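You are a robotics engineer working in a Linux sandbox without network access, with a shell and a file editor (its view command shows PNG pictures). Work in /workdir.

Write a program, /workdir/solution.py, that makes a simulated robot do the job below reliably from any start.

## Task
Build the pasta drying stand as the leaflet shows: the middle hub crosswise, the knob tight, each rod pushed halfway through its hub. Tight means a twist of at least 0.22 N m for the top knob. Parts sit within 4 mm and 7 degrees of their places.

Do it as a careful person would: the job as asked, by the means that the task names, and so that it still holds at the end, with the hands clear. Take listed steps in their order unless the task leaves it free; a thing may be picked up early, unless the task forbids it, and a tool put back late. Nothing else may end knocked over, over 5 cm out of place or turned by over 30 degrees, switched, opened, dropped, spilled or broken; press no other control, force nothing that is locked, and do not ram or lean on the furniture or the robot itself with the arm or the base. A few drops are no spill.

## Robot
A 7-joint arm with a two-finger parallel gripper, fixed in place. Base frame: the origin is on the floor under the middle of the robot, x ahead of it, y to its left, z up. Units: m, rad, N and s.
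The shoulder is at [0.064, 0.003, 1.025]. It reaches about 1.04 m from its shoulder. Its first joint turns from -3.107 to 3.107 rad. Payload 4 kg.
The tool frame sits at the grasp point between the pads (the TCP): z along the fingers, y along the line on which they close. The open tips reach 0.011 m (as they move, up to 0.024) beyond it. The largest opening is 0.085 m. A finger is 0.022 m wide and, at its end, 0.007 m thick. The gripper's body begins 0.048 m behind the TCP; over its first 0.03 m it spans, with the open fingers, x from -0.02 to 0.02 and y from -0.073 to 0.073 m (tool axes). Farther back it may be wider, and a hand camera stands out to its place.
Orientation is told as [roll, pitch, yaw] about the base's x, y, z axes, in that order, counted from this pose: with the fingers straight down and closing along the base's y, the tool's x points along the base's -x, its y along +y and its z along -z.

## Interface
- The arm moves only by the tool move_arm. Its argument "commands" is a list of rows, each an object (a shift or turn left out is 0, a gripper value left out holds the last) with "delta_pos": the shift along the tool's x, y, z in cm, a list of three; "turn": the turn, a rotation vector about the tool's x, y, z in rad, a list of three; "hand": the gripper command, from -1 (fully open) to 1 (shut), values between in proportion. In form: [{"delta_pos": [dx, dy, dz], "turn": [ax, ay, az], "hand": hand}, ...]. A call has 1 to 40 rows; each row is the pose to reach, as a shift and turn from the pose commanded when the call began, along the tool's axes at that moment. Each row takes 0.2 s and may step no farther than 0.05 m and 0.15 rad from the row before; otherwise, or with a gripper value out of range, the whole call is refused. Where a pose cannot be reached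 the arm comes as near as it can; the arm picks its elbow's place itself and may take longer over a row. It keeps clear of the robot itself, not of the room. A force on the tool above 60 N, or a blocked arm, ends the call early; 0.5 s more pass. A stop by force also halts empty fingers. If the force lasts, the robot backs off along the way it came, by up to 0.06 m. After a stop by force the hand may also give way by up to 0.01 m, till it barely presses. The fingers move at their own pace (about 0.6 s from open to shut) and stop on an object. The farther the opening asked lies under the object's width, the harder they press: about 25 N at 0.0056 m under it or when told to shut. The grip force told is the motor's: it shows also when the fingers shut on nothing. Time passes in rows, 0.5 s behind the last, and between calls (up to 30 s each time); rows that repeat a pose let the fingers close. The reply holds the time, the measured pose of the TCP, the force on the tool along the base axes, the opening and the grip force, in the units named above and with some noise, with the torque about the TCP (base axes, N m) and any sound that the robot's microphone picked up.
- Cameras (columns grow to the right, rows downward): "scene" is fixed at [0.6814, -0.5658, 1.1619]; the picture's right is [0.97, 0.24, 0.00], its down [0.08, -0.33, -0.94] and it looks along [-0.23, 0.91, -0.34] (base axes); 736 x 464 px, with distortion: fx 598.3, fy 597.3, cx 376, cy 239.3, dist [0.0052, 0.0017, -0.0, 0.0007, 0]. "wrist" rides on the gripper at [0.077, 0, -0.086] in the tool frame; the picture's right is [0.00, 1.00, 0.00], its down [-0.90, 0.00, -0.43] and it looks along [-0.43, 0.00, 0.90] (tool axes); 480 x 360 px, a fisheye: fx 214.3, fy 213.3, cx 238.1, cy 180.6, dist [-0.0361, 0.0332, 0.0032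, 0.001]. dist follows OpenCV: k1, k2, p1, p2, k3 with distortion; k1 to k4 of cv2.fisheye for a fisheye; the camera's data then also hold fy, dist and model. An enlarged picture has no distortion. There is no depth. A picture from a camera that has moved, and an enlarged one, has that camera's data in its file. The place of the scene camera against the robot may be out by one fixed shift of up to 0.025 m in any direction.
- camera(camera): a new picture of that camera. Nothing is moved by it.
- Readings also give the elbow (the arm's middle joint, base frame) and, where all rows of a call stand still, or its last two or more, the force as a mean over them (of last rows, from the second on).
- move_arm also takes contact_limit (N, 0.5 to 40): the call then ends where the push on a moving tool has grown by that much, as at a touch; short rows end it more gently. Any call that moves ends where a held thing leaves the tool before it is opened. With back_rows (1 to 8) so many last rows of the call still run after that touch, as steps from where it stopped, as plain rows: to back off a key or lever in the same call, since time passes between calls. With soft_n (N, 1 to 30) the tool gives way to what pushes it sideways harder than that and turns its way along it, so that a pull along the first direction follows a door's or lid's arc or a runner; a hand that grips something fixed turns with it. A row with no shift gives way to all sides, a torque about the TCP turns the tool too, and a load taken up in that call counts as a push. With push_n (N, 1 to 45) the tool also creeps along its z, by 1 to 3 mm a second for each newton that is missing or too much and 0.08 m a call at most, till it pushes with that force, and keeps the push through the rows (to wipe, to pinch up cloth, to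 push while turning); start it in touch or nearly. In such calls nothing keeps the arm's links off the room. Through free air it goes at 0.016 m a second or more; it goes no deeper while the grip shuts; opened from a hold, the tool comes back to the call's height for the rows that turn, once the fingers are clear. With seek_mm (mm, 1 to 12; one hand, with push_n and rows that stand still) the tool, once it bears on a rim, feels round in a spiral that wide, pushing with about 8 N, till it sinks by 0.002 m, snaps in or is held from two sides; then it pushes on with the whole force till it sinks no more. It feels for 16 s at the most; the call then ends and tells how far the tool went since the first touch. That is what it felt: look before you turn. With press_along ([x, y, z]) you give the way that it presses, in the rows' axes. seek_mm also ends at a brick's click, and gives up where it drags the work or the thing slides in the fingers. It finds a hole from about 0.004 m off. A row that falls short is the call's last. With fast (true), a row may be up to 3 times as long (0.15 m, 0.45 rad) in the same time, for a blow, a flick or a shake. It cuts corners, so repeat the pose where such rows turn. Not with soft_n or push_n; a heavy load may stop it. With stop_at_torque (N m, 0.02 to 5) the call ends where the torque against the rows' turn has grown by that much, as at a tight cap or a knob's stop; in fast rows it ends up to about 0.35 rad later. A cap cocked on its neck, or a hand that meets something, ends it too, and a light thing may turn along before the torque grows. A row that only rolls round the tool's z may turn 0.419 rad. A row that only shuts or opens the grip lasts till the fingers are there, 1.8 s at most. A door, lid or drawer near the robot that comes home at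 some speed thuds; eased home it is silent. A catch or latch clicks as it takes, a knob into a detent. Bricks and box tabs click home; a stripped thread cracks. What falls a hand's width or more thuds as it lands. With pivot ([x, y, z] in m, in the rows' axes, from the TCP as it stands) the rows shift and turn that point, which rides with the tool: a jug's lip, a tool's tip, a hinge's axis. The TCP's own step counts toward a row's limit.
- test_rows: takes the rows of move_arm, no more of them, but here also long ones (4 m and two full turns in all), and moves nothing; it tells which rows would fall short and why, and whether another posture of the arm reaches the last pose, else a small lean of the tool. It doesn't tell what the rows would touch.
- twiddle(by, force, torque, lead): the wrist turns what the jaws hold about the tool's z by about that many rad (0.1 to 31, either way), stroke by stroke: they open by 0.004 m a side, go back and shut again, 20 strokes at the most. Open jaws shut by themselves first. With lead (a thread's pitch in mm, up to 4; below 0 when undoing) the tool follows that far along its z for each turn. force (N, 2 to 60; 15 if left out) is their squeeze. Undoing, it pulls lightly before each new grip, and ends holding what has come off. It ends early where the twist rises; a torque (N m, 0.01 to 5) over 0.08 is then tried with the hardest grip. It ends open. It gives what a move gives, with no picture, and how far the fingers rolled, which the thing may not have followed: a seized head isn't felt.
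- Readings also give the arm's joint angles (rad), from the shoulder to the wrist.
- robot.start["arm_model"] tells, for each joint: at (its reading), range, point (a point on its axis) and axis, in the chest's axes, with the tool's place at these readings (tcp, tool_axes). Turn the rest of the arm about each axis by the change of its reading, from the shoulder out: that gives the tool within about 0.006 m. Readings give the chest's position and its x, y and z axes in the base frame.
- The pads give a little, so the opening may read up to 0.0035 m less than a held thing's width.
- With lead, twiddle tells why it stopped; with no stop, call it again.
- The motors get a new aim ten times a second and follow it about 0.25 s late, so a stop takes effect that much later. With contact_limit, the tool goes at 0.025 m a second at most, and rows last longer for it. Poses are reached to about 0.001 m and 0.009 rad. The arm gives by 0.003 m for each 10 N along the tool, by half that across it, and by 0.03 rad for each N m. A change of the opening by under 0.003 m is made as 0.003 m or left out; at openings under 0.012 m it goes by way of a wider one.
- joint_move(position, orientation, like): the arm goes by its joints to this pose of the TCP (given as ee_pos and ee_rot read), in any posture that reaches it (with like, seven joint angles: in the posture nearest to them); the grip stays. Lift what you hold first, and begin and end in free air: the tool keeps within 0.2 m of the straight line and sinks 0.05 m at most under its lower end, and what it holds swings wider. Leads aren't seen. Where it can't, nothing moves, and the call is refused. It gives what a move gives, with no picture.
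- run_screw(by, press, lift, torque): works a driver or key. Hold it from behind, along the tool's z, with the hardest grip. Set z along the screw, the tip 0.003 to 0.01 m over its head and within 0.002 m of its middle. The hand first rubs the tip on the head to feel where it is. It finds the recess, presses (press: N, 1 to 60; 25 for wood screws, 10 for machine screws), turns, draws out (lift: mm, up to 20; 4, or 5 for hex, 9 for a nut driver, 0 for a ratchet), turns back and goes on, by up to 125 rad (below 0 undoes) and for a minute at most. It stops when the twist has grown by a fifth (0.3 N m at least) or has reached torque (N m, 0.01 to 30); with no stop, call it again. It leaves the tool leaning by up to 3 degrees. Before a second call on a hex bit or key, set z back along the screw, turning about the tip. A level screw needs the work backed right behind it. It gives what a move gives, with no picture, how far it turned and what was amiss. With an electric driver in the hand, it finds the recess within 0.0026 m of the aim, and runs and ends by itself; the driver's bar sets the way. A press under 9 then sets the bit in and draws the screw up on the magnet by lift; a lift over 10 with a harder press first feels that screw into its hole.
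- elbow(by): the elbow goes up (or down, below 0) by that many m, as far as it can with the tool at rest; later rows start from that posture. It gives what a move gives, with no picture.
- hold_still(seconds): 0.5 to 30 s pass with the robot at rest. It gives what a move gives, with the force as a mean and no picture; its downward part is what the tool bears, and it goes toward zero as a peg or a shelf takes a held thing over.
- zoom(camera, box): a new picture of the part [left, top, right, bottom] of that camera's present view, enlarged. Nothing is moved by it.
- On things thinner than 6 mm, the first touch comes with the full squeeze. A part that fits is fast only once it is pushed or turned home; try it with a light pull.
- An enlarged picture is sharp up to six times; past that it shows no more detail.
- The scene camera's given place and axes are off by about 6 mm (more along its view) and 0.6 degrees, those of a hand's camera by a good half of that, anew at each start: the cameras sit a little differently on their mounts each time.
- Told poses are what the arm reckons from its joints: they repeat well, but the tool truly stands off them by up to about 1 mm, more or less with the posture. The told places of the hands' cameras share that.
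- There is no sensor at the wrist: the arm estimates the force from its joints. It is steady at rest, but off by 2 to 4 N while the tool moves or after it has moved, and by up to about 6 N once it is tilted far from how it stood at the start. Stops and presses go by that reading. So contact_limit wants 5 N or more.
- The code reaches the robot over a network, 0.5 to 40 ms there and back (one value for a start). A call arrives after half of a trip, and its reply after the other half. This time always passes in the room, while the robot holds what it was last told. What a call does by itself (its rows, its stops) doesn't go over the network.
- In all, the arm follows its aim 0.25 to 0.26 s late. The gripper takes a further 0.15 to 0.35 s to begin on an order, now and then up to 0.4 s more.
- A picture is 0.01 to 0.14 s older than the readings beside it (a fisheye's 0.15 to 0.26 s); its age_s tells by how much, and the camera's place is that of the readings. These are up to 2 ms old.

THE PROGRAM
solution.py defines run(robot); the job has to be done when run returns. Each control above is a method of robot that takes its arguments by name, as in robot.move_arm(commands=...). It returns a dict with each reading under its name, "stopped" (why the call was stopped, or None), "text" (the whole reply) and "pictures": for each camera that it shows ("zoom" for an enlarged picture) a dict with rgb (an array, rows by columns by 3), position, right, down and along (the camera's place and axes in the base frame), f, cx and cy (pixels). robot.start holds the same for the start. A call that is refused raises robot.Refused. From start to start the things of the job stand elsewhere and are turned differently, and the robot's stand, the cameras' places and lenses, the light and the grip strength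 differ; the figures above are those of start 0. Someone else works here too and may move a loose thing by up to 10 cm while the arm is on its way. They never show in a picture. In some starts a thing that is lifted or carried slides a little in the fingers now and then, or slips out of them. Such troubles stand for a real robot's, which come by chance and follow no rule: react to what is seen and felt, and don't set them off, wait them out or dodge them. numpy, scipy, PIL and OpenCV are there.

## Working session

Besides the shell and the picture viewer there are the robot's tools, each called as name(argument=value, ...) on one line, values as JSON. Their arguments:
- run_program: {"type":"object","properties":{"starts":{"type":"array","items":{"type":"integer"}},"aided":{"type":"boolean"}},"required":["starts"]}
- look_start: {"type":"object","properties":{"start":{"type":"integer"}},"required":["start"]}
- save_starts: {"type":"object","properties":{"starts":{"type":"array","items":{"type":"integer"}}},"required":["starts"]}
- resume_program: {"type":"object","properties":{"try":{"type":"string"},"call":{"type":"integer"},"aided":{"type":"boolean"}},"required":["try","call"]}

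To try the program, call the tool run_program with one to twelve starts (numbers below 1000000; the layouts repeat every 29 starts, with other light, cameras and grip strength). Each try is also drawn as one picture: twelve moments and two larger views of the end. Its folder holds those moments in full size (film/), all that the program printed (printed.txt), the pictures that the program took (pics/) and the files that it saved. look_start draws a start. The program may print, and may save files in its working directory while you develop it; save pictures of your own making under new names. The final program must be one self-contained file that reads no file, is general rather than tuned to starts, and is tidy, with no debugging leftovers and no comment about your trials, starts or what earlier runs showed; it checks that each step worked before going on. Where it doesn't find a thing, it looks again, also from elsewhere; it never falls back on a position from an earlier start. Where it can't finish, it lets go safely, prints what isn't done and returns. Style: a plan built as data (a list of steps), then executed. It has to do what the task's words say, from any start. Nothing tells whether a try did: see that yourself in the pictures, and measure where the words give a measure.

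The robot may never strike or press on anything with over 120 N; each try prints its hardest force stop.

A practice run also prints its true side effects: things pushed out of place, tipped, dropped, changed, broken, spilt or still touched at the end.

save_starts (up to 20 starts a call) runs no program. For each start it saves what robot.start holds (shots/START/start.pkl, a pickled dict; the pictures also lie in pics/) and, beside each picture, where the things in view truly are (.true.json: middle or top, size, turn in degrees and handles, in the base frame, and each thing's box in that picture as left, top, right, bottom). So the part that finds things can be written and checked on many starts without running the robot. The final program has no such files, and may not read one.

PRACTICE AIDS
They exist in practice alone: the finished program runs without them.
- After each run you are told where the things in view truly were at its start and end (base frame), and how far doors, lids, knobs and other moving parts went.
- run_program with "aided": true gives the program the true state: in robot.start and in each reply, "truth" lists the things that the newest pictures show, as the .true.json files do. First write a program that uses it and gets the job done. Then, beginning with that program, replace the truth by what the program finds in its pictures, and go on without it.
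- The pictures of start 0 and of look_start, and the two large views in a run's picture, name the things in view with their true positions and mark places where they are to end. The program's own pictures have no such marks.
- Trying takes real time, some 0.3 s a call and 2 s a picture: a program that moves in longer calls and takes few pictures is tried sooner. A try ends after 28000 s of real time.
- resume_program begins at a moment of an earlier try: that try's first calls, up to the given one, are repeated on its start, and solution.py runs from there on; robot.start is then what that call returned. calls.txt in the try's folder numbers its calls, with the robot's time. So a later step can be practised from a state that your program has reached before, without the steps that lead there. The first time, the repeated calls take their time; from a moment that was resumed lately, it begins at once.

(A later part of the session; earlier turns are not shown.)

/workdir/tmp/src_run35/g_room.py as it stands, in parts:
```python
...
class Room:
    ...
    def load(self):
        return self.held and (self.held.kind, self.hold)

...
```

```bash
cd /workdir && awk '$1>=265 && $1<=318' runs/035_start216/q.txt | cut -c1-260; echo; grep -h twiddle runs/035_start*/log.txt | sed 's/  */ /g; s/the twist at the wrist rose to the torque asked for/TQ/' | cut -c1-140;  python3 - <<'E'
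import json,glob,numpy as np
for n in range(29):
    T=json.load(open(f'/workdir/shots/{n}/pics/000_scene.true.json'))['things']
    f=[t for t in T if t['name']=='marble foot']
    if f: c=np.array(f[0]['centre']); print(n,'%.3f'%np.hypot(c[0]-0.064,c[1]-0.003),end='; ')
E
```

```text
265 move_arm 6 [0.4157, 0.554, 1.0506] [0.977, 0.808, -0.073, 0.634, 0.059, 1.56, -0.052] [-0.2, -0.1, 0.5] 0.0372 []
266 move_arm 2 [0.4155, 0.5531, 1.0482] [0.977, 0.806, -0.073, 0.646, 0.059, 1.552, -0.052] [-0.5, -1.1, 0.8] 0.0372 []
267 move_arm 1 [0.4155, 0.5531, 1.0482] [0.977, 0.806, -0.073, 0.646, 0.059, 1.552, -0.052] [-0.1, -0.1, 0.4] 0.0516 []
268 move_arm 2 [0.4155, 0.5531, 1.0483] [0.977, 0.805, -0.073, 0.646, 0.059, 1.552, -0.052] [-0.2, -0.1, 0.4] 0.0516 []
269 move_arm 3 [0.4165, 0.5555, 1.0449] [0.995, 1.019, -0.061, 0.197, 0.059, 1.901, -0.007] [-0.1, 1.5, 1.0] 0.0516 []
270 move_arm 2 [0.4166, 0.5554, 1.0446] [0.995, 1.021, -0.061, 0.197, 0.059, 1.902, -0.007] [0.2, 1.4, 1.1] 0.0516 []
271 move_arm 2 [0.4164, 0.5541, 1.0457] [0.993, 1.009, -0.063, 0.218, 0.059, 1.892, -0.007] [-0.2, 1.7, 0.7] 0.0516 []
272 move_arm 2 [0.4165, 0.555, 1.0444] [0.993, 1.016, -0.061, 0.209, 0.059, 1.895, -0.007] [-0.3, 1.7, 1.4] 0.0516 []
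273 move_arm 2 [0.4164, 0.5552, 1.0444] [0.993, 1.018, -0.061, 0.206, 0.059, 1.897, -0.007] [-0.3, 1.7, 1.2] 0.0516 []
274 move_arm 1 [0.4167, 0.555, 1.0447] [0.995, 1.018, -0.061, 0.206, 0.061, 1.897, -0.007] [0.9, 1.1, 1.7] 0.0372 []
275 twiddle 0 [0.4167, 0.5561, 1.0427] [1.018, 1.03, 0.143, 0.18, -0.115, 1.916, -2.602] [-0.8, 0.4, 0.5] 0.0545 []
276 move_arm 24 [0.4165, 0.5545, 1.0447] [0.993, 1.014, -0.019, 0.209, 0.01, 1.897, 0.002] [0.6, 0.3, 1.2] 0.0545 []
277 move_arm 2 [0.4165, 0.5547, 1.045] [0.993, 1.014, -0.019, 0.209, 0.01, 1.897, 0.0] [0.6, 0.4, 1.0] 0.0545 []
278 move_arm 1 [0.4165, 0.5547, 1.0451] [0.993, 1.014, -0.019, 0.209, 0.01, 1.897, 0.0] [0.6, 0.6, 1.3] 0.0376 []
279 twiddle 0 [0.4155, 0.5548, 1.0428] [1.03, 0.965, 0.171, 0.321, -0.138, 1.824, -2.588] [0.4, 0.2, 0.5] 0.0548 []
280 move_arm 24 [0.4163, 0.5543, 1.0436] [0.997, 1.087, 0.061, 0.044, -0.065, 2.005, -1.019] [0.2, 0.0, 1.0] 0.0548 ['out of reach, approached as far as the arm can: row 15 (row 15: joint 4 at its end (1 is at the shoulder); short by 0.001 m and 0.122 rad)']
281 move_arm 2 [0.4157, 0.5552, 1.0446] [0.998, 1.094, 0.047, 0.026, -0.051, 2.014, -1.023] [0.3, -0.5, 1.1] 0.0548 []
282 move_arm 2 [0.4157, 0.5552, 1.0448] [0.997, 1.094, 0.047, 0.026, -0.051, 2.014, -1.023] [0.2, -0.4, 1.1] 0.0548 []
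283 move_arm 2 [0.4169, 0.5544, 1.0452] [0.997, 1.087, 0.061, 0.04, -0.065, 2.005, -1.021] [0.2, -0.4, 0.9] 0.0548 []
284 move_arm 2 [0.4168, 0.5544, 1.0448] [0.997, 1.087, 0.059, 0.04, -0.063, 2.005, -1.021] [0.1, -0.3, 1.0] 0.0548 []
285 move_arm 1 [0.4168, 0.5548, 1.0451] [0.997, 1.08, 0.059, 0.058, -0.063, 1.995, -1.019] [2.5, 2.3, 1.1] 0.0372 []
286 twiddle 0 [0.4164, 0.5513, 1.044] [0.974, 0.979, -0.096, 0.293, 0.068, 1.847, 2.218] [-0.7, -1.2, 0.2] 0.0545 []
287 move_arm 23 [0.416, 0.551, 1.0885] [1.035, 0.691, 0.098, 0.752, -0.065, 1.454, 0.033] [-0.7, 0.6, 0.3] 0.0545 []
288 move_arm 5 [0.3358, 0.4266, 1.1194] [1.047, 0.211, 0.07, 1.442, -0.023, 1.141, 0.024] [-0.2, -0.4, 1.3] 0.0545 []
289 move_arm 5 [0.2561, 0.3021, 1.15] [1.091, -0.206, 0.073, 1.798, 0.03, 1.114, -0.03] [-0.2, -1.1, -0.2] 0.0545 []
290 joint_move 0 [0.2559, 0.302, 1.1499] [0.965, -0.202, -0.021, 1.794, -0.007, 1.115, 0.009] [-0.6, -1.8, 0.4] 0.0545 []
291 move_arm 4 [0.2953, 0.3676, 1.118] [0.962, -0.014, -0.037, 1.737, 0.0, 0.977, -0.007] [-0.7, -0.5, -0.3] 0.0545 []
292 move_arm 4 [0.3348, 0.4322, 1.0848] [0.965, 0.18, -0.045, 1.63, 0.016, 0.892, -0.023] [0.1, -0.4, -1.1] 0.0545 []
295 move_arm 6 [0.4174, 0.4325, 1.0854] [0.501, 0.403, -0.302, 1.337, -0.22, 1.119, 0.892] [0.2, -0.7, -1.5] 0.0545 []
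296 move_arm 6 [0.498, 0.4338, 1.0842] [0.442, 0.813, -0.401, 0.646, -0.154, 1.676, 1.429] [-0.2, -0.7, -1.0] 0.0545 []
299 elbow 0 [0.4984, 0.4334, 1.0845] [0.515, 0.789, -0.147, 0.654, -0.342, 1.691, 1.503] [0.4, -0.1, 0.5] 0.0545 ['out of reach, approached as far as the arm can: row 1']
300 move_arm 11 [0.385, 0.5078, 1.0845] [1.133, 0.391, 0.202, 1.342, -0.108, 0.977, 0.073] [0.9, -1.3, -0.3] 0.0545 []
301 move_arm 11 [0.2721, 0.5828, 1.0843] [1.604, 0.82, 0.581, 0.637, 0.017, 1.689, -1.389] [0.6, 0.1, -0.4] 0.0545 []
304 move_arm 1 [0.2722, 0.5825, 1.0846] [1.604, 0.82, 0.581, 0.637, 0.017, 1.689, -1.386] [0.6, -0.1, 0.0] 0.0512 []
305 elbow 0 [0.2723, 0.5825, 1.0848] [1.555, 0.806, 0.41, 0.632, 0.145, 1.695, -1.438] [-0.1, -0.5, -0.4] 0.0512 ['out of reach, approached as far as the arm can: row 1']
306 joint_move 0 [0.2721, 0.5826, 1.0846] [1.436, 0.801, 0.012, 0.62, 0.433, 1.728, -1.546] [-0.2, -0.8, 0.5] 0.0512 []
307 move_arm 2 [0.2725, 0.5827, 1.1] [1.436, 0.813, 0.019, 0.545, 0.433, 1.782, -1.518] [0.6, -0.4, 1.1] 0.0512 []
308 move_arm 8 [0.3442, 0.5679, 1.0907] [1.119, 0.709, -0.188, 0.723, 0.3, 1.56, -0.829] [-0.2, 0.7, 0.4] 0.0512 []
309 move_arm 8 [0.4116, 0.5559, 1.0771] [1.004, 1.056, -0.419, 0.021, 0.417, 2.011, -0.045] [-0.1, 0.6, 0.2] 0.0512 ['out of reach, approached as far as the arm can: row 8 (row 8: joint 3, 4, 5, 6 at its end (1 is at the shoulder); short by 0.004 m and 0.052 r
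310 move_arm 5 [0.4177, 0.5537, 1.0458] [0.962, 1.038, -0.422, 0.183, 0.391, 1.915, -0.042] [2.3, -2.1, 1.3] 0.0516 []
311 move_arm 2 [0.4174, 0.554, 1.0456] [0.965, 1.04, -0.421, 0.18, 0.393, 1.916, -0.044] [3.3, -3.6, 1.2] 0.052 []
312 move_arm 2 [0.4173, 0.5545, 1.0445] [0.962, 1.035, -0.421, 0.195, 0.391, 1.906, -0.047] [4.7, -2.7, 1.5] 0.052 []
313 move_arm 2 [0.4168, 0.5549, 1.0447] [0.963, 1.037, -0.421, 0.19, 0.391, 1.909, -0.047] [4.7, -3.6, 1.5] 0.052 []
314 move_arm 2 [0.4169, 0.5546, 1.0448] [0.963, 1.035, -0.421, 0.192, 0.391, 1.908, -0.047] [4.6, -3.4, 1.4] 0.052 []
315 move_arm 1 [0.4179, 0.5539, 1.0474] [0.963, 1.035, -0.421, 0.183, 0.391, 1.913, -0.042] [5.1, -4.0, 4.5] 0.0376 []
316 twiddle 0 [0.4202, 0.5532, 1.0457] [0.963, 1.049, -0.393, 0.155, 0.361, 1.929, -0.358] [0.3, 0.4, 0.9] 0.0555 []
317 move_arm 7 [0.4199, 0.5529, 1.0902] [0.834, 0.744, -0.461, 0.71, 0.34, 1.489, -0.136] [-0.1, 0.9, -1.0] 0.0555 []
318 elbow 0 [0.4197, 0.5534, 1.0903] [0.888, 0.724, -0.295, 0.714, 0.213, 1.475, -0.084] [0.1, 0.7, -0.7] 0.0555 ['out of reach, approached as far as the arm can: row 1']

 466.2 #299 !! twiddle None [0.402, 0.3728, 1.0426] 0.0548 16.057 [1.393, 0.625, 1.079, 1.271, -0.546, 1.539, -3.058]
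 541.7 #302 !! twiddle None [0.4018, 0.3725, 1.0423] 0.0548 16.057 [1.372, 0.625, 1.052, 1.257, -0.541, 1.555, -3.067]
 585.4 #309 !! twiddle TQ None [0.4025, 0.3724, 1.0434] 0.0548 5.952 [1.141, 0.511, 0.545, 1.241, -0.251, 1.461, -1.831]
 489.6 #315 !! twiddle None [0.4896, 0.304, 1.0412] 0.0549 15.882 [0.948, 0.574, 0.646, 1.173, -0.347, 1.497, -3.058]
 565.1 #322 !! twiddle None [0.4892, 0.3035, 1.0422] 0.0553 15.533 [0.867, 0.557, 0.487, 1.159, -0.26, 1.492, -2.775]
 616.8 #329 !! twiddle TQ None [0.4892, 0.3038, 1.043] 0.0549 6.336 [0.586, 0.539, -0.061, 1.141, 0.04, 1.468, -0.553]
 452.5 #289 !! twiddle None [0.4847, 0.487, 1.0426] 0.0552 15.359 [0.887, 0.962, 0.213, 0.328, -0.18, 1.862, -2.759]
 527.0 #296 !! twiddle None [0.4845, 0.4867, 1.0426] 0.0549 15.359 [0.904, 0.941, 0.265, 0.375, -0.211, 1.831, -2.74]
 585.9 #299 !! twiddle TQ None [0.4847, 0.4865, 1.0428] 0.0555 7.505 [0.833, 0.956, -0.099, 0.346, 0.079, 1.841, 0.391]
 473.7 #318 !! twiddle None [0.4756, 0.4166, 1.042] 0.0549 15.533 [0.958, 0.71, 0.426, 0.869, -0.272, 1.595, -2.819]
 545.0 #321 !! twiddle None [0.4759, 0.4166, 1.0412] 0.0551 15.533 [0.937, 0.726, 0.415, 0.84, -0.288, 1.625, -2.81]
 599.4 #328 !! twiddle TQ None [0.4752, 0.4166, 1.0433] 0.0549 7.47 [0.747, 0.714, -0.105, 0.831, 0.075, 1.599, -0.358]
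 564.6 #351 !! twiddle None [0.4305, 0.257, 1.0441] 0.0548 15.533 [0.86, 0.354, 0.374, 1.445, -0.127, 1.365, -2.848]
 639.3 #358 !! twiddle None [0.4304, 0.2568, 1.0425] 0.0545 15.533 [0.841, 0.346, 0.333, 1.459, -0.105, 1.346, -2.869]
 695.0 #365 !! twiddle TQ None [0.4304, 0.2575, 1.0437] 0.0555 7.034 [1.04, 0.389, 0.66, 1.447, -0.246, 1.395, -1.007]
 462.2 #294 !! twiddle None [0.4262, 0.3599, 1.0419] 0.0543 15.882 [1.173, 0.552, 0.702, 1.227, -0.328, 1.477, -3.061]
 537.9 #301 !! twiddle None [0.4262, 0.36, 1.0431] 0.0548 15.533 [1.037, 0.508, 0.449, 1.227, -0.206, 1.442, -2.815]
 596.5 #304 !! twiddle TQ None [0.4263, 0.3597, 1.0427] 0.0543 7.016 [0.628, 0.517, -0.25, 1.196, 0.117, 1.443, -0.002]
 451.8 #301 !! twiddle None [0.3264, 0.5151, 1.0434] 0.0547 15.708 [1.276, 0.698, 0.466, 0.897, -0.307, 1.602, -2.96]
 527.9 #308 !! twiddle None [0.3267, 0.5149, 1.043] 0.0547 15.533 [1.239, 0.689, 0.374, 0.895, -0.25, 1.592, -2.82]
 590.5 #315 !! twiddle TQ None [0.327, 0.5144, 1.0453] 0.0554 6.789 [0.908, 0.724, -0.466, 0.864, 0.304, 1.607, 0.948]
 417.0 #275 !! twiddle None [0.4167, 0.5561, 1.0427] 0.0545 15.184 [1.018, 1.03, 0.143, 0.18, -0.115, 1.916, -2.602]
 487.9 #279 !! twiddle None [0.4155, 0.5548, 1.0428] 0.0548 15.184 [1.03, 0.965, 0.171, 0.321, -0.138, 1.824, -2.588]
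 566.2 #286 !! twiddle TQ None [0.4164, 0.5513, 1.044] 0.0545 8.133 [0.974, 0.979, -0.096, 0.293, 0.068, 1.847, 2.218]
 624.7 #316 !! twiddle TQ None [0.4202, 0.5532, 1.0457] 0.0555 0.192 [0.963, 1.049, -0.393, 0.155, 0.361, 1.929, -0.358]
 476.7 #311 !! twiddle None [0.3728, 0.4305, 1.0433] 0.0547 15.882 [1.26, 0.595, 0.632, 1.126, -0.34, 1.529, -3.063]
 552.4 #318 !! twiddle None [0.3727, 0.4306, 1.0421] 0.0547 15.533 [1.168, 0.564, 0.426, 1.134, -0.218, 1.489, -2.815]
 614.8 #322 !! twiddle TQ None [0.3729, 0.4305, 1.0428] 0.0551 7.365 [0.857, 0.559, -0.152, 1.114, 0.077, 1.477, -0.539]
 546.0 #394 !! twiddle None [0.4994, 0.3707, 1.0434] 0.0532 15.533 [0.895, 0.684, 0.476, 0.923, -0.307, 1.592, -2.791]
 620.4 #401 !! twiddle None [0.4988, 0.3699, 1.0432] 0.0548 15.533 [0.888, 0.688, 0.456, 0.916, -0.288, 1.599, -2.801]
 679.1 #404 !! twiddle TQ None [0.4989, 0.3701, 1.0432] 0.0552 7.226 [0.553, 0.681, -0.347, 0.927, 0.223, 1.553, 0.737]
 475.9 #313 !! twiddle None [0.2895, 0.339, 1.0424] 0.0543 15.359 [1.028, 0.255, 0.08, 1.574, -0.028, 1.318, -2.765]
 551.1 #320 !! twiddle None [0.2896, 0.3395, 1.042] 0.0549 15.359 [1.004, 0.262, 0.044, 1.566, -0.014, 1.326, -2.779]
 604.7 #327 !! twiddle TQ None [0.2894, 0.3391, 1.0432] 0.0543 7.505 [0.719, 0.278, -0.347, 1.56, 0.106, 1.325, -0.522]
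 501.4 #336 !! twiddle None [0.3816, 0.3803, 1.0431] 0.0544 15.533 [1.07, 0.461, 0.33, 1.283, -0.14, 1.412, -2.841]
 579.7 #342 !! twiddle None [0.3811, 0.3798, 1.0432] 0.0544 16.057 [1.452, 0.606, 1.075, 1.297, -0.52, 1.529, -3.063]
 620.7 #345 !! twiddle TQ None [0.3812, 0.3798, 1.0436] 0.0544 5.934 [1.356, 0.553, 0.873, 1.279, -0.415, 1.499, -2.58]
0 0.482; 1 0.501; 2 0.516; 3 0.521; 4 0.641; 5 0.517; 6 0.478; 7 0.583; 8 0.446; 9 0.509; 10 0.576; 11 0.517; 12 0.594; 13 0.655; 14 0.531; 15 0.538; 16 0.548; 17 0.598; 18 0.592; 19 0.533; 20 0.528; 21 0.570; 22 0.508; 23 0.602; 24 0.570; 25 0.497; 26 0.524; 27 0.405; 28 0.492; 
```

```bash
cd /workdir && for s in 230 231; do grep -B16 -A3 "slid too far" runs/035_start$s/log.txt | sed 's/  */ /g' | cut -c1-170; echo; done
```

```text
 720.8 #413 fetch 
 720.8 #413 search 
 722.5 #414 go [495 256 836] [45 0 16]
 727.1 #417 look_again 
 728.1 #419 best/9 v100 rod 1.00 [494. 255.9 770. ] moved [-0.1 0.6 0. ] [ 0. 0. -0.1] err [-0. 0.9 -1. ] tilt 90 ends [-1. -1.]
 728.1 #419 best/1 v100 rod 1.00 [494. 256. 770.] moved [0. 0. 0.] [ 0. 0. -0.] err [-0. 1. -1.] tilt 90 ends [-1. -1.]
 728.1 #419 measure_end 
 728.1 #420 best/9 v101 rod 0.96 [493.9 255.7 770. ] moved [-0.1 -0.2 -0. ] [0. 0. 0.] err [-0.1 0.7 -1. ] tilt 90 ends [-1. -1.]
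 728.1 #420 go [495 257 834] [45 0 16]
 730.1 #421 close_on rod [506 268 782] [45 0 16] w 0.010 cost 6.73
 735.4 #424 go [170 216 957] [ 40 -20 16]
 741.0 #429 best/5 v102 hub 0.92 [289.8 339. 871. ] moved [0.3 0.5 0. ] [0. 0. 0.] err [ 0.8 0. -1. ] tilt 0
 741.0 #429 measure_rod_hold 
 741.0 #431 fit v104 hub 0.93 [289.8 339. 871. ] moved [0. 0. 0.] [0. 0. 0.] err [ 0.8 0. -1. ] tilt 0
 741.0 #431 best/68 v104 rod 0.94 [161.5 202.5 941.5] moved [-1.2 -0.6 0.6] [ 19.2 -22.7 10.6] err [ 0.5 0.5 -0.5] tilt 98 ends [ 0.7 -1.7]
 741.0 #431 best/11 v104 rod 0.94 [161.4 202.3 941.5] moved [-0.2 -0.1 -0. ] [ 0. -0. -0.1] err [ 0.4 0.3 -0.5] tilt 98 ends [ 0.6 -1.7]
 741.0 #431 TROUBLE the rod has slid too far in the fingers
 741.0 #431 start_rod 
 741.0 #431 fetch 
 741.0 #431 set_down 
--
 919.3 #565 fetch 
 919.3 #565 search 
 920.9 #566 go [540 197 832] [45 0 25]
 927.9 #570 look_again 
 928.9 #572 best/9 v139 rod 0.99 [547.1 204.6 770. ] moved [0.3 1. 0. ] [ 0. 0. -0.] err [ 1.1 0.6 -1. ] tilt 90 ends [-1. -1.]
 928.9 #572 best/1 v139 rod 0.99 [547.2 204.6 770. ] moved [0. 0. 0.] [ 0. 0. -0.] err [ 1.2 0.6 -1. ] tilt 90 ends [-1. -1.]
 928.9 #572 measure_end 
 928.9 #573 best/9 v140 rod 0.96 [546.8 204.1 770. ] moved [-0.4 -0.5 -0. ] [0. 0. 0.] err [ 0.8 0.1 -1. ] tilt 90 ends [-1. -1.]
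 928.9 #573 go [540 198 832] [45 0 25]
 930.9 #574 close_on rod [557 214 783] [45 0 25] w 0.010 cost 8.78
 936.2 #577 go [ 384 195 1023] [130 0 25]
 942.8 #582 best/5 v141 hub 0.91 [289.5 340.4 935. ] moved [-0.1 0.3 0. ] [0. 0. 0.2] err [-0.5 1.4 -1. ] tilt 0
 942.8 #582 measure_rod_hold 
 942.8 #584 fit v143 hub 0.96 [289.5 340.4 935. ] moved [0. 0. 0.] [0. 0. 0.] err [-0.5 1.4 -1. ] tilt 0
 942.8 #584 best/68 v143 rod 0.76 [389.8 188.1 999.4] moved [-1.6 2. -5.5] [32.2 26.7 0.3] err [-7.2 9.1 3.4] tilt 109 ends [3.1 4.7]
 942.8 #584 best/11 v143 rod 0.81 [ 386.7 191.9 1000.9] moved [-3.1 3.8 1.5] [-0.2 -0.2 -0.1] err [-10.3 12.9 4.9] tilt 109 ends [5.3 5.5]
 942.8 #584 TROUBLE the rod has slid too far in the fingers
 942.8 #584 start_rod 
 942.8 #584 fetch 
 942.8 #584 set_down 

 704.3 #408 fetch 
 704.3 #408 search 
 706.3 #409 go [510 247 836] [45 0 16]
 709.5 #411 look_again 
 710.5 #413 best/9 v96 rod 1.00 [510.3 247.1 770. ] moved [0.8 0.4 0. ] [-0. -0. 0.] err [ 1.3 0.1 -1. ] tilt 90 ends [-1. -1.]
 710.5 #413 best/1 v96 rod 1.00 [510.3 247.1 770. ] moved [0. 0. 0.] [-0. -0. 0.] err [ 1.3 0.1 -1. ] tilt 90 ends [-1. -1.]
 710.5 #413 measure_end 
 710.5 #414 best/9 v97 rod 0.97 [510.2 246.9 770. ] moved [-0.1 -0.2 -0. ] [0. 0. 0.] err [ 1.2 -0.1 -1. ] tilt 90 ends [-1. -1.]
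 710.5 #414 go [511 248 836] [45 0 16]
 712.3 #415 close_on rod [522 258 783] [45 0 16] w 0.010 cost 5.72
 717.9 #418 go [301 228 959] [56 0 16]
 722.7 #423 best/5 v98 hub 0.86 [381.3 380.2 871. ] moved [0.2 0. 0. ] [ 0. 0. -0.2] err [ 1.3 0.2 -1. ] tilt 0
 722.7 #423 measure_rod_hold 
 722.7 #425 fit v100 hub 0.96 [381.3 380.2 871. ] moved [0. 0. 0.] [0. 0. 0.] err [ 1.3 0.2 -1. ] tilt 0
 722.7 #425 best/68 v100 rod 0.90 [292.3 215.5 943.7] moved [-1.2 -1.4 3. ] [ 23.2 -16.1 0.1] err [ 0.3 -0.5 -1.3] tilt 96 ends [-0.9 -0.7]
 722.7 #425 best/11 v100 rod 0.92 [292.5 215.5 943.7] moved [ 0.2 0. -0. ] [ 0. 0. -0.] err [ 0.5 -0.5 -1.3] tilt 96 ends [-0.9 -0.7]
 722.7 #425 TROUBLE the rod has slid too far in the fingers
 722.7 #425 start_rod 
 722.7 #425 fetch 
 722.7 #425 set_down 
```

```bash
cd /workdir && ls && wc -l src/*.py && cat src/a_head.py src/b_geom.py src/d_arm.py
```

```text
__pycache__
build.sh
dev
exp
pics
runs
shots
solution.py
src
start0
tmp
   18 src/a_head.py
   92 src/b_geom.py
  182 src/c_shapes.py
  120 src/d_arm.py
  199 src/e_vision.py
  188 src/f_find.py
  290 src/g_room.py
  297 src/h_scout.py
  211 src/i_hand.py
  401 src/j_job.py
 1998 total
"""Builds the pasta drying stand as its leaflet shows.

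PLAN lists the steps, and Job carries them out. Every thing is found by fitting its outline to
the hand camera's pictures; the scene camera adds a side view of a held rod. Every step is
checked before the next one begins.

A tool pose is [x, y, z, heading, roll, lean]: the hand's camera side faces the heading, and a
positive lean tips the fingers that way. Frames are 4 x 4 matrices. Units: m, rad, N.
"""
import contextlib
import itertools
from collections import namedtuple
from functools import partial

import cv2
import numpy as np
from scipy.spatial.transform import Rotation


# ---------------------------------------------------------------- geometry

X, Y, Z = np.eye(3)
QUARTER = np.pi / 2
FINGERS_DOWN = np.diag([1.0, -1.0, -1.0])
READING_ZERO = np.diag([-1.0, 1.0, -1.0])


def frame(position=(0, 0, 0), turn=(0, 0, 0)):
    """The frame at a position; turn is a rotation vector or a matrix."""
    result = np.eye(4)
    result[:3, :3] = turn if np.ndim(turn) == 2 else Rotation.from_rotvec(turn).as_matrix()
    result[:3, 3] = position
    return result


def inverse(place):
    return frame(-place[:3, :3].T @ place[:3, 3], place[:3, :3].T)


def placed(place, points):
    return np.asarray(points) @ place[:3, :3].T + place[:3, 3]


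def nudged(place, change, axes):
    """A place, shifted along the axes and turned about them at its own origin."""
    turn = Rotation.from_rotvec(axes @ change[3:]).as_matrix()
    return frame(place[:3, 3] + axes @ change[:3], turn @ place[:3, :3])


def turn_of(place):
    return Rotation.from_matrix(place[:3, :3]).as_rotvec()


def norm(vectors):
    return np.linalg.norm(vectors, axis=-1)


def unit(vectors):
    return vectors / np.maximum(norm(vectors), 1e-12)[..., None]


def wrap(angle, period=2 * np.pi):
    return (angle + period / 2) % period - period / 2


def toward(heading):
    return np.array([np.cos(heading), np.sin(heading), 0.0])


def heading_of(vector):
    return np.arctan2(vector[1], vector[0])


def rod_frame(position, ahead):
    """The frame whose z points ahead and whose y is level."""
    return frame(position, heading_of(ahead) * Z) @ frame(turn=np.arccos(unit(ahead)[2]) * Y)


def tool_frame(poses):
    """The frame of one tool pose, or the frames of many."""
    poses = np.asarray(poses, float)
    frames = np.tile(np.eye(4), poses.shape[:-1] + (1, 1))
    turns = Rotation.from_euler("ZXY", poses[..., 3:] * [1, 1, -1])
    frames[..., :3, :3] = turns.as_matrix() @ FINGERS_DOWN
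    frames[..., :3, 3] = poses[..., :3]
    return frames


def tool_pose(place):
    angles = Rotation.from_matrix(place[:3, :3] @ FINGERS_DOWN).as_euler("ZXY")
    return np.r_[place[:3, 3], angles * [1, 1, -1]]


def shifted(pose, shift):
    return pose + np.r_[shift, 0, 0, 0]


def backed(pose, distance):
    """The pose, drawn back along its fingers."""
    return shifted(pose, -distance * tool_frame(pose)[:3, 2])


def along_path(poses, step, turn=0.12):
    """Poses along straight legs, no farther apart than step (m) and turn (rad)."""
    result = [poses[0]]
    for begin, end in zip(poses, poses[1:]):
        count = max(norm(end[:3] - begin[:3]) / step, np.abs(end[3:] - begin[3:]).sum() / turn)
        result.extend(np.linspace(begin, end, int(count) + 2)[1:])
    return np.array(result)


# ---------------------------------------------------------------- the arm

class Arm:
    """Moves the tool along poses and keeps the newest readings."""

    def __init__(self, robot):
        self.robot = robot
        start, model = robot.start, robot.start["arm_model"]
        points = np.array(model["point"]) + start["chest position"]
        self.shoulder = np.r_[points[0, :2], points[1, 2]]
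        self.upper, self.fore = norm(points[3] - points[1]), norm(points[5] - points[3])
        self.hand = norm(np.add(model["tcp"], start["chest position"]) - points[5])
        self.barred = []                    # poses that the arm has failed to reach
        self.read(start)

    def read(self, reply):
        turn = Rotation.from_euler("xyz", reply["ee_rot"]).as_matrix() @ READING_ZERO
        self.place = frame(reply["ee_pos"], turn)
        self.width = reply["grip_width"]
        self.joints = np.array(reply["joint angles"])
        self.drift = abs(self.joints[2])
        self.pose = tool_pose(self.place)
        wound = self.azimuth(self.pose) + self.joints[6]
        self.pose[3] = wound + wrap(self.pose[3] - wound)
        self.stopped, self.at_rest = reply["stopped"], False
        return reply

    def azimuth(self, position):
        return heading_of(position[:2] - self.shoulder[:2])

    def unwound(self, pose):
        """The same pose, its heading within half a turn of the way that the arm points."""
        azimuth = self.azimuth(pose)
        return np.r_[pose[:3], azimuth + wrap(pose[3] - azimuth), pose[4:]]

    def posture(self, frames):
        """Joint angles, elbows and wrists for tool frames, with the elbow on top."""
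        wrist = frames[:, :3, 3] - self.hand * frames[:, :3, 2]
        span = wrist - self.shoulder
        azimuth = np.arctan2(span[:, 1], span[:, 0])
        cosine = (norm(span) ** 2 - self.upper ** 2 - self.fore ** 2) / (2 * self.upper * self.fore)
        bend = np.arccos(np.clip(cosine, -1, 1))
        rise = np.arctan2(norm(span[:, :2]), span[:, 2]) - np.arctan2(
            self.fore * np.sin(bend), self.upper + self.fore * np.cos(bend))
        forearm = Rotation.from_euler("ZY", np.c_[azimuth, rise + bend]).as_matrix()
        rest = forearm.transpose(0, 2, 1) @ frames[:, :3, :3]
        joints = np.c_[azimuth, rise, 0 * rise, bend, -np.arctan2(rest[:, 1, 2], rest[:, 0, 2]),
                       np.arccos(np.clip(rest[:, 2, 2], -1, 1)),
                       wrap(np.pi - np.arctan2(rest[:, 2, 1], -rest[:, 2, 0]))]
        elbow = self.shoulder + self.upper * Rotation.from_euler("ZY", joints[:, :2]).apply(Z)
        return joints, elbow, wrist

    def ease(self, poses):
        """How far (rad) the joints stay inside their comfortable ranges; below 0 is outside."""
        poses = np.atleast_2d(poses)
        joints, _, wrist = self.posture(tool_frame(poses))
        from_barred = [norm((poses - pose) * np.repeat([30, 3], 3)) - 1 for pose in self.barred]
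        return np.min([joints[:, 3] - 0.2, 2.45 - joints[:, 3], 2 * (joints[:, 5] - 0.18),
                       1.97 - joints[:, 5], 2.5 - np.abs(joints[:, 6]),
                       4 * (norm((wrist - self.shoulder)[:, :2]) - 0.1),
                       heading_of(MAST) - 0.45 - joints[:, 0], *from_barred], axis=0)

    def rows(self, frames, **options):
        """Passes through tool frames; tells whether the arm got through without a stop."""
        for first in range(0, len(frames), 40):
            origin = inverse(self.place if first == 0 else frames[first - 1])
            steps = [origin @ place for place in frames[first:first + 40]]
            commands = [{"delta_pos": (100 * step[:3, 3]).tolist(), "turn": turn_of(step).tolist()}
                        for step in steps]
            self.read(self.robot.move_arm(commands=commands, **options))
            if self.stopped:
                return False
        return True

    def follow(self, poses, step=0.04, **options):
        """Goes along straight legs from here, slowing down at the end."""
        path = along_path([self.pose, *poses], step)
        path = np.r_[path[1:-1], [0.4 * path[-2] + 0.6 * path[-1], path[-1]]]
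        return self.rows(tool_frame(path), **options)

    def shift(self, vector, step=0.04, **options):
        return self.follow([shifted(self.pose, vector)], step, **options)

    def aim(self, point, target):
        """Shifts the tool till a point that rides with it lies on a target."""
        for gain in (1, 0.7, 0.7, 0.5):
            miss = target - placed(self.place, point)
            if norm(miss) > 0.0004:
                self.shift(gain * miss)

    def effort(self, pose):
        """A measure of how far away a pose is."""
        return 2 * norm(pose[:3] - self.pose[:3]) + 0.15 * np.abs(pose[3:] - self.pose[3:]).sum()

    def pose_of(self, place):
        return self.unwound(tool_pose(place))

    def open_to(self, width):
        """Sets the opening; 0 shuts the fingers with their full force."""
        hand = float(np.clip(1 - 2 * width / 0.085, -1, 1))
        self.read(self.robot.move_arm(commands=[{"hand": hand}]))

    def rest(self):
        if not self.at_rest:
            self.read(self.robot.hold_still(seconds=0.5))
            self.at_rest = True

    def swing(self, pose):
        """Goes by the joints to a pose, with the elbow on top; tells whether there is a way."""
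        place = tool_frame(pose)
        angles = Rotation.from_matrix(place[:3, :3] @ READING_ZERO).as_euler("xyz")
        like = self.posture(place[None])[0][0]
        try:
            self.read(self.robot.joint_move(position=pose[:3].tolist(),
                                            orientation=angles.tolist(), like=like.tolist()))
        except self.robot.Refused:
            return False
        return True
```

```bash
cd /workdir && cat src/j_job.py
```

```text
# ---------------------------------------------------------------- the job

STACK = ["collar", "hub", "collar", "hub", "collar", "hub", "knob"]
KNOB_LEVEL = len(STACK) - 1
HOLES = [(f"{which} rod of the {name} hub", level, side)
         for name, level in (("lowest", 1), ("middle", 3), ("top", 5))
         for which, side in (("first", 1), ("second", -1))]
KNOB_TORQUE, KNOB_LEAD = 0.35, 1.25
ROD_PLAY = 0.0012
ROD_RISES = (0, 0.0015, -0.0015, 0.003, -0.003)
ROLLS = (0, 0.18, -0.18, 0.35, -0.35)
STROKE_MANNER = dict(leans=(0.44, 0.6, 0.28, 0.1), depths=(0.008,), rolls=ROLLS,
                     offsets=(-0.11, -0.12, -0.09, -0.07, -0.05, -0.03, -0.01, 0.01))
ASIDE = [(0, 0), (0, 0), (1, 0), (-1, 0), (0, 1), (0, -1)]
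TRIES = 12


def seat_height(level):
    heights = [SIZE[kind][2] for kind in STACK[:level + 1]]
    return SOCKET_TOP + sum(heights) - heights[-1] / 2


class Job(Hand):
    """The steps of the plan, each with its check. Every step can be begun anew after a Trouble."""

    def __init__(self, robot):
        super().__init__(robot)
        self.is_tight = False
        self.begun = {}                     # the levels and holes that a part has been brought to

    # ---- getting ready

    def survey(self):
        room = self.room
        if not room.tops:
            self.find_stand()
        self.search(COUNT)
        self.calibrate_scene()
        room.rack = [rod.place.copy() for rod in room.loose if rod.kind == "rod"]
        room.fixtures[1:] = [Thing("rails", place) for place in room.rack]
        if room.rack:
            self.face_foot(min(room.rack, key=lambda slot: norm(slot[:3, 3] - room.foot.position)))

    def face_foot(self, slot):
        """Picks the post's face for the lowest hub, so that its rods do not hang over the rack."""
        foot = self.room.foot
        yaw = heading_of(foot.place[:3, 0])
        wanted = heading_of(slot[:3, 2]) + QUARTER
        foot.place = frame(foot.position, (yaw + round((wanted - yaw) / QUARTER) * QUARTER) * Z)

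    def is_surveyed(self):
        return self.room.missing(STACK[0]) < COUNT[STACK[0]]

    # ---- collars and hubs

    def seats(self, level, grasp):
        """The ways to bring a part onto the post: a pose to look from, the entry, and the end."""
        arm, room, kind = self.arm, self.room, STACK[level]
        half = SIZE[kind][2] / 2
        if kind == "knob":
            yaws, end = np.arange(12) * np.pi / 6, STUD_TOP - 0.007 + half
        else:
            yaws = QUARTER * (np.arange(4) if kind == "collar" else np.array([0, 2]) + level // 2)
            end = max(seat_height(level) + 0.001, POST_TOP - 0.012 - half)
        for yaw in yaws:
            place = room.foot.place @ frame(end * Z, yaw * Z)
            if (place @ inverse(grasp.hold))[2, 2] > -0.5:
                return
            last = arm.pose_of(place @ inverse(grasp.hold))
            entry = shifted(last, (STUD_TOP + 0.005 + half - end) * Z)
            poses = [shifted(entry, 0.003 * Z - 0.06 * toward(entry[3])), entry, last]
            if abs(last[4]) < 0.3 and -0.2 < last[5] < 1:
                yield Way(room.strain(poses, grasp), place, poses)

    def put_on_post(self, level):
        """Leads a part over the top of the post; the hand still holds it then."""
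        arm, room, kind = self.arm, self.room, STACK[level]
        ways = partial(self.seats, level)
        rim, depth = (STUD_TOP, 0.005) if kind == "knob" else (POST_TOP, 0.008)
        for aside in ASIDE:
            self.fetch(kind, ways)
            self.go(self.best_way(ways).poses[0])
            self.measure_hold()
            self.measure_stand()
            way = self.best_way(ways)
            if not way:
                continue
            self.begun[level] = way.place
            self.go(way.poses[1])
            bottom = placed(room.hold, -SIZE[kind][2] / 2 * Z)
            mouth = placed(room.foot.place, [*np.multiply(aside, 0.0015), rim])
            if self.feel(mouth + 0.004 * Z - placed(arm.place, bottom)):
                arm.aim(bottom, mouth + 0.004 * Z)
                self.feel(-(0.004 + depth) * Z, step=0.002)
                if placed(arm.place, bottom)[2] < mouth[2] - depth + 0.002:
                    self.feel((way.poses[2][2] - arm.pose[2]) * Z, limit=8, step=0.005)
                    return
            arm.shift((way.poses[1][2] - arm.pose[2]) * Z)
        raise Trouble("the part does not go onto the post")

    def add_to_stack(self, level, away):
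        """Leaves a part on the post, unless one was lost just there: that is looked for first."""
        room, kind = self.room, STACK[level]
        if not (level in self.begun and room.missing(kind)):
            self.put_on_post(level)
            self.release(away)
        place = self.begun.pop(level)
        room.stack.append(Thing(kind, frame(room.foot.position + seat_height(level) * Z,
                                            place[:3, :3])))

    def find_on_post(self, part):
        """Looks whether a part hangs above its seat; it then counts as loose again."""
        room = self.room
        room_above = room.foot.position[2] + STUD_TOP + 0.02 - part.position[2]
        guesses = [part.moved(height * Z) for height in np.arange(0.006, room_above, 0.006)]
        view = self.camera.close_up([guesses[0].position, guesses[-1].position], 0.04)
        found, score = best_fit(guesses, view, [0.002, 0.002, 0.005, 0.1, 0.1, 0.2],
                                room.in_sight())
        if score > 0.7:
            room.loose.append(found)

    def thread(self, level):
        room = self.room
        if len(room.stack) > level and not self.is_seated(level):
            self.find_on_post(room.stack.pop())
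        if len(room.stack) == level:
            self.add_to_stack(level, HOVER)

    def is_seated(self, level):
        room, part = self.room, self.room.stack[level]
        for _ in itertools.islice(self.sights(part.position, 0.2, 0.6, room.in_sight()), 3):
            found = part.moved()
            score = fit(found, self.camera.close_up(part.position, 0.045),
                        [0.0015, 0.0015, 0.003, 0.01, 0.01, 0.05], room.in_sight(part))
            if score > 0.6 and norm(found.position - part.position) < 0.003:
                return True
        return False

    # ---- the knob

    def surround_knob(self):
        """Sets the open fingers round the knob, as upright as the arm's reach lets it."""
        arm = self.arm
        point = self.room.stack[KNOB_LEVEL].position + 0.014 * Z
        poses = [np.r_[point, arm.azimuth(point), 0, lean] for lean in np.arange(0, 0.2, 0.01)]
        pose = next((pose for pose in poses if arm.ease(pose)[0] > -0.05), poses[-1])
        if norm(arm.pose[:3] - point) > 0.015:
            arm.open_to(SIZE["knob"][0] + SLACK)
            self.go(backed(pose, 0.035))
        arm.follow([pose], 0.01)
        arm.aim(0 * Z, point)

    def turn_knob(self):
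        """Turns the knob on by some turns, if the fingers find it; notes whether it resists."""
        arm, room = self.arm, self.room
        self.surround_knob()
        arm.open_to(0)
        if arm.width < SIZE["knob"][0] - 0.005:
            room.stack.pop()
            arm.open_to(SIZE["knob"][0] + SLACK)
            arm.shift(0.045 * Z)
            raise Trouble("the knob is not on the post")
        arm.read(self.robot.twiddle(by=31, force=15, torque=KNOB_TORQUE, lead=KNOB_LEAD))
        self.is_tight = "torque" in (arm.stopped or "")

    def screw_knob(self):
        arm = self.arm
        if len(self.room.stack) == KNOB_LEVEL:
            self.add_to_stack(KNOB_LEVEL, 0)
        for _ in range(6):
            self.turn_knob()
            if self.is_tight:
                break
        azimuth = arm.azimuth(arm.pose)
        arm.follow([np.r_[arm.pose[:3] + rise * Z, azimuth, 0, lean]
                    for rise, lean in ((0, 0.05), (0.045, 0.25))])
        self.overlook(azimuth)

    def is_knob_tight(self):
        return self.is_tight and self.is_seated(KNOB_LEVEL)

    # ---- rods

    def hole(self, level, side):
        return placed(self.room.stack[level].place, side * HOLE_OFFSET * X)

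    def entries(self, level, side, grasp):
        """The ways to bring a rod through a hole: a pose to look from, the entry, and the end."""
        arm, room = self.arm, self.room
        hole, hub = self.hole(level, side), room.stack[level]
        for sign, roll in itertools.product((1, -1), ROLLS):
            ahead = sign * hub.place[:3, 1]
            place = rod_frame(hole - SIZE["rod"][2] / 2 * ahead, ahead) @ frame(turn=roll * Z)
            pose = arm.pose_of(place @ inverse(grasp.hold))
            poses = [shifted(pose, depth * ahead + rise * Z)
                     for depth, rise in ((-0.046, 0.075), (-0.036, 0), (0.018, 0))]
            shows_hub = 0.2 < pose[5] < 0.8 and norm(hole - pose[:3]) < 0.145
            if shows_hub and room.clearance(poses, grasp.width, room.obstacles(grasp.part, hub),
                                            ("rod", grasp.hold)).min() > 0.002:
                yield Way(2 * abs(roll) + room.strain(poses, grasp), place, poses)

    def measure_hub(self, level):
        """The hub of a level as it is seen from here, or None."""
        hub = self.room.stack[level]
        found, score = best_fit([hub.moved(turn=yaw * Z) for yaw in np.arange(-2, 3) * 0.05],
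                                self.camera.close_up(hub.corners, 0.01),
                                [0.003, 0.003, 0, 0, 0, 0.05], self.room.in_sight(hub))
        return found if score > 0.5 else None

    def is_hub_still(self, level):
        hub = self.room.stack[level]
        if self.camera.shows(hub.corners).sum() < 4:
            return True
        found = self.measure_hub(level)
        return bool(found) and norm(found.position - hub.position) < 0.003

    def push_rod(self, level, shift):
        """Pushes the held rod along; takes the push back if the rod sticks or the stand gives."""
        before = self.arm.pose[:3]
        has_slid = self.feel(shift, step=0.004) and self.is_hub_still(level)
        if not has_slid:
            self.feel(before - self.arm.pose[:3], limit=10)
        return has_slid

    def rod_in_hole(self, level, side, offset):
        """A rod with its middle at an offset from a hole; it droops if that is outside the hub."""
        ahead, width = self.room.stack[level].place[:3, 1], SIZE["hub"][1]
        along = offset @ ahead
        inside = np.clip((SIZE["rod"][2] + width) / 2 - abs(along), 0.01, width)
        droop = ROD_PLAY / inside * np.sign(along) * (abs(along) > width / 2)
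        borne = np.sign(along) * (width - inside) / 2
        return Thing("rod", rod_frame(self.hole(level, side), ahead) @ frame(borne * Z, droop * Y)
                     @ frame((along - borne) * Z))

    def leave_rod(self, level, side):
        offset = self.release().position - self.hole(level, side)
        self.room.rods[level, side] = self.rod_in_hole(level, side, offset)

    def bring_rod(self, level, side):
        """Brings a rod before its hole, measuring the hub and the hold; gives the way in."""
        ways = partial(self.entries, level, side)
        self.fetch("rod", ways)
        self.go(self.best_way(ways).poses[0])
        hub, found = self.room.stack[level], self.measure_hub(level)
        if not found:
            raise StandMoved
        hub.place = found.place
        for _ in range(2):
            self.measure_rod_hold(hub)
            way = self.best_way(ways)
            if not way:
                raise Trouble("the rod has slid too far in the fingers")
            self.go(way.poses[1])
        return way

    def start_rod(self, level, side):
        """Leads a rod's tip into its hole, and lets it rest there."""
        arm, room = self.arm, self.room
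        for rise in ROD_RISES:
            way = self.bring_rod(level, side)
            tip, ahead = placed(room.hold, ROD_ENDS[1] * Z), way.place[:3, 2]
            arm.aim(tip, self.hole(level, side) - 0.024 * ahead + rise * Z)
            self.begun[level, side] = way.place
            if self.push_rod(level, 0.014 * ahead) and self.push_rod(level, 0.012 * ahead):
                self.push_rod(level, 0.016 * ahead)
                return self.leave_rod(level, side)
            arm.follow([way.poses[1]], 0.005)
        self.set_down()
        raise Trouble("the rod does not go into its hole")

    def find_in_hole(self, level, side):
        """Looks whether a rod that has got lost is in a hole, and how far."""
        room, hole = self.room, self.hole(level, side)
        for _ in itertools.islice(self.sights(hole, 0.36, 0.2, room.in_sight()), 2):
            guesses = [self.rod_in_hole(level, side, along * room.stack[level].place[:3, 1])
                       for along in np.arange(-0.155, 0.16, 0.01)]
            view = self.camera.close_up([guesses[0].position, guesses[-1].position], 0.1)
            rod, score = best_fit(guesses, view, [0.001, 0.001, 0.005, 0.02, 0.02, 0],
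                                  room.in_sight(), axes=guesses[0].place[:3, :3])
            if score > 0.7:
                room.rods[level, side] = rod
                return

    def strokes(self, level, side, grasp):
        """The ways to level a rod and push it toward its middle; the longer ones cost less."""
        hole, place = self.hole(level, side), tool_frame(grasp.pose) @ grasp.hold
        ahead = self.room.stack[level].place[:3, 1]
        ahead = ahead * np.sign(ahead @ place[:3, 2])
        along = (place[:3, 3] - hole) @ ahead
        first = self.arm.pose_of(rod_frame(hole + along * ahead, ahead) @ inverse(grasp.hold))
        for share in (1, 0.8, 0.65, 0.5, 0.35):
            last = shifted(first, -share * along * ahead)
            strain = self.room.strain([first, (first + last) / 2, last, backed(last, HOVER)], grasp)
            yield Way((share < 1) + 3 * (1 - share) + strain, place, [first, last])

    def stroke(self, level, side):
        """Grips a rod anew and pushes it on, as far toward its middle as the hand can."""
        arm, room = self.arm, self.room
        ways = partial(self.strokes, level, side)
        if not self.grip(lambda: [rod for hole, rod in room.rods.items() if hole == (level, side)],
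                         STROKE_MANNER, ways):
            raise Trouble("the rod cannot be gripped")
        way = self.best_way(ways)
        if way:
            arm.follow([way.poses[0]])
            for pose in along_path(way.poses, 0.045)[1:]:
                if not self.push_rod(level, pose[:3] - arm.pose[:3]):
                    break
        self.leave_rod(level, side)

    def off_centre(self, level, side):
        rod = self.room.rods[level, side]
        return abs((rod.position - self.hole(level, side)) @ rod.axis)

    def fit_rod(self, level, side):
        room = self.room
        if (level, side) not in room.rods and (level, side) in self.begun and room.missing("rod"):
            self.find_in_hole(level, side)
        if (level, side) not in room.rods:
            self.start_rod(level, side)
        for _ in range(4):
            if self.off_centre(level, side) > 0.002:
                self.stroke(level, side)

    def is_centred(self, level, side):
        """Looks at an end of the rod; a rod that is not to be seen counts as lost."""
        rod = self.room.rods[level, side]
        ends = sorted(rod.points_along(ROD_ENDS), key=lambda end: norm(end - self.arm.pose[:3]))
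        tours = [itertools.islice(self.sights(end, 0.2, 0.35, [rod]), 2) for end in ends]
        is_near = norm(ends[0] - self.arm.pose[:3]) < 0.1
        for _ in itertools.chain([None] * int(is_near), *tours):
            if self.measure_end(rod):
                return self.off_centre(level, side) <= 0.002
        self.room.forget(rod)
        return False

    def fit_rods(self):
        for _, *hole in HOLES:
            self.fit_rod(*hole)

    def are_centred(self):
        return all(self.is_centred(*hole) for _, *hole in HOLES)

    # ---- the end

    def withdraw(self):
        if self.room.held:
            self.set_down()
        if self.room.tops:
            self.overlook(self.arm.azimuth(self.room.foot.position))
        self.arm.open_to(0.085)

    def is_clear(self):
        return self.room.clearance(self.arm.pose, self.arm.width, self.room.obstacles())[0] > 0.03

    def carry_out(self, step):
        """Does a step till its check passes; tells whether it did."""
        has_moved, self.arm.barred = False, []
        for attempt in range(TRIES):
            try:
                if attempt % 3 == 2 and self.room.held:
                    self.set_down()
                if has_moved:
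                    self.find_stand_again()
                    has_moved = False
                step.action(self, *step.arguments)
                if step.check(self, *step.arguments):
                    return True
            except (Trouble, self.robot.Refused) as trouble:
                print(f"{step.what}: {trouble}")
                has_moved |= isinstance(trouble, StandMoved)
        return False


Step = namedtuple("Step", "what action check arguments")
PLAN = [
    Step("find the foot and the parts", Job.survey, Job.is_surveyed, ()),
    Step("put the first collar on the post", Job.thread, Job.is_seated, (0,)),
    Step("put the lowest hub on the post", Job.thread, Job.is_seated, (1,)),
    Step("put the second collar on the post", Job.thread, Job.is_seated, (2,)),
    Step("put the middle hub on the post, crosswise", Job.thread, Job.is_seated, (3,)),
    Step("put the third collar on the post", Job.thread, Job.is_seated, (4,)),
    Step("put the top hub on the post", Job.thread, Job.is_seated, (5,)),
    Step("screw the knob on, tight", Job.screw_knob, Job.is_knob_tight, ()),
    *[Step(f"push the {name} halfway through", Job.fit_rod, Job.is_centred, hole)
      for name, *hole in HOLES],
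    Step("see that every rod is still halfway through", Job.fit_rods, Job.are_centred, ()),
    Step("draw the hand clear", Job.withdraw, Job.is_clear, ()),
]


def run(robot):
    job = Job(robot)
    for number, step in enumerate(PLAN):
        if not job.carry_out(step):
            job.carry_out(PLAN[-1])
            print("Not done: " + "; ".join(left.what for left in PLAN[number:-1] or PLAN[-1:]))
            return
    print("The stand is built.")
```

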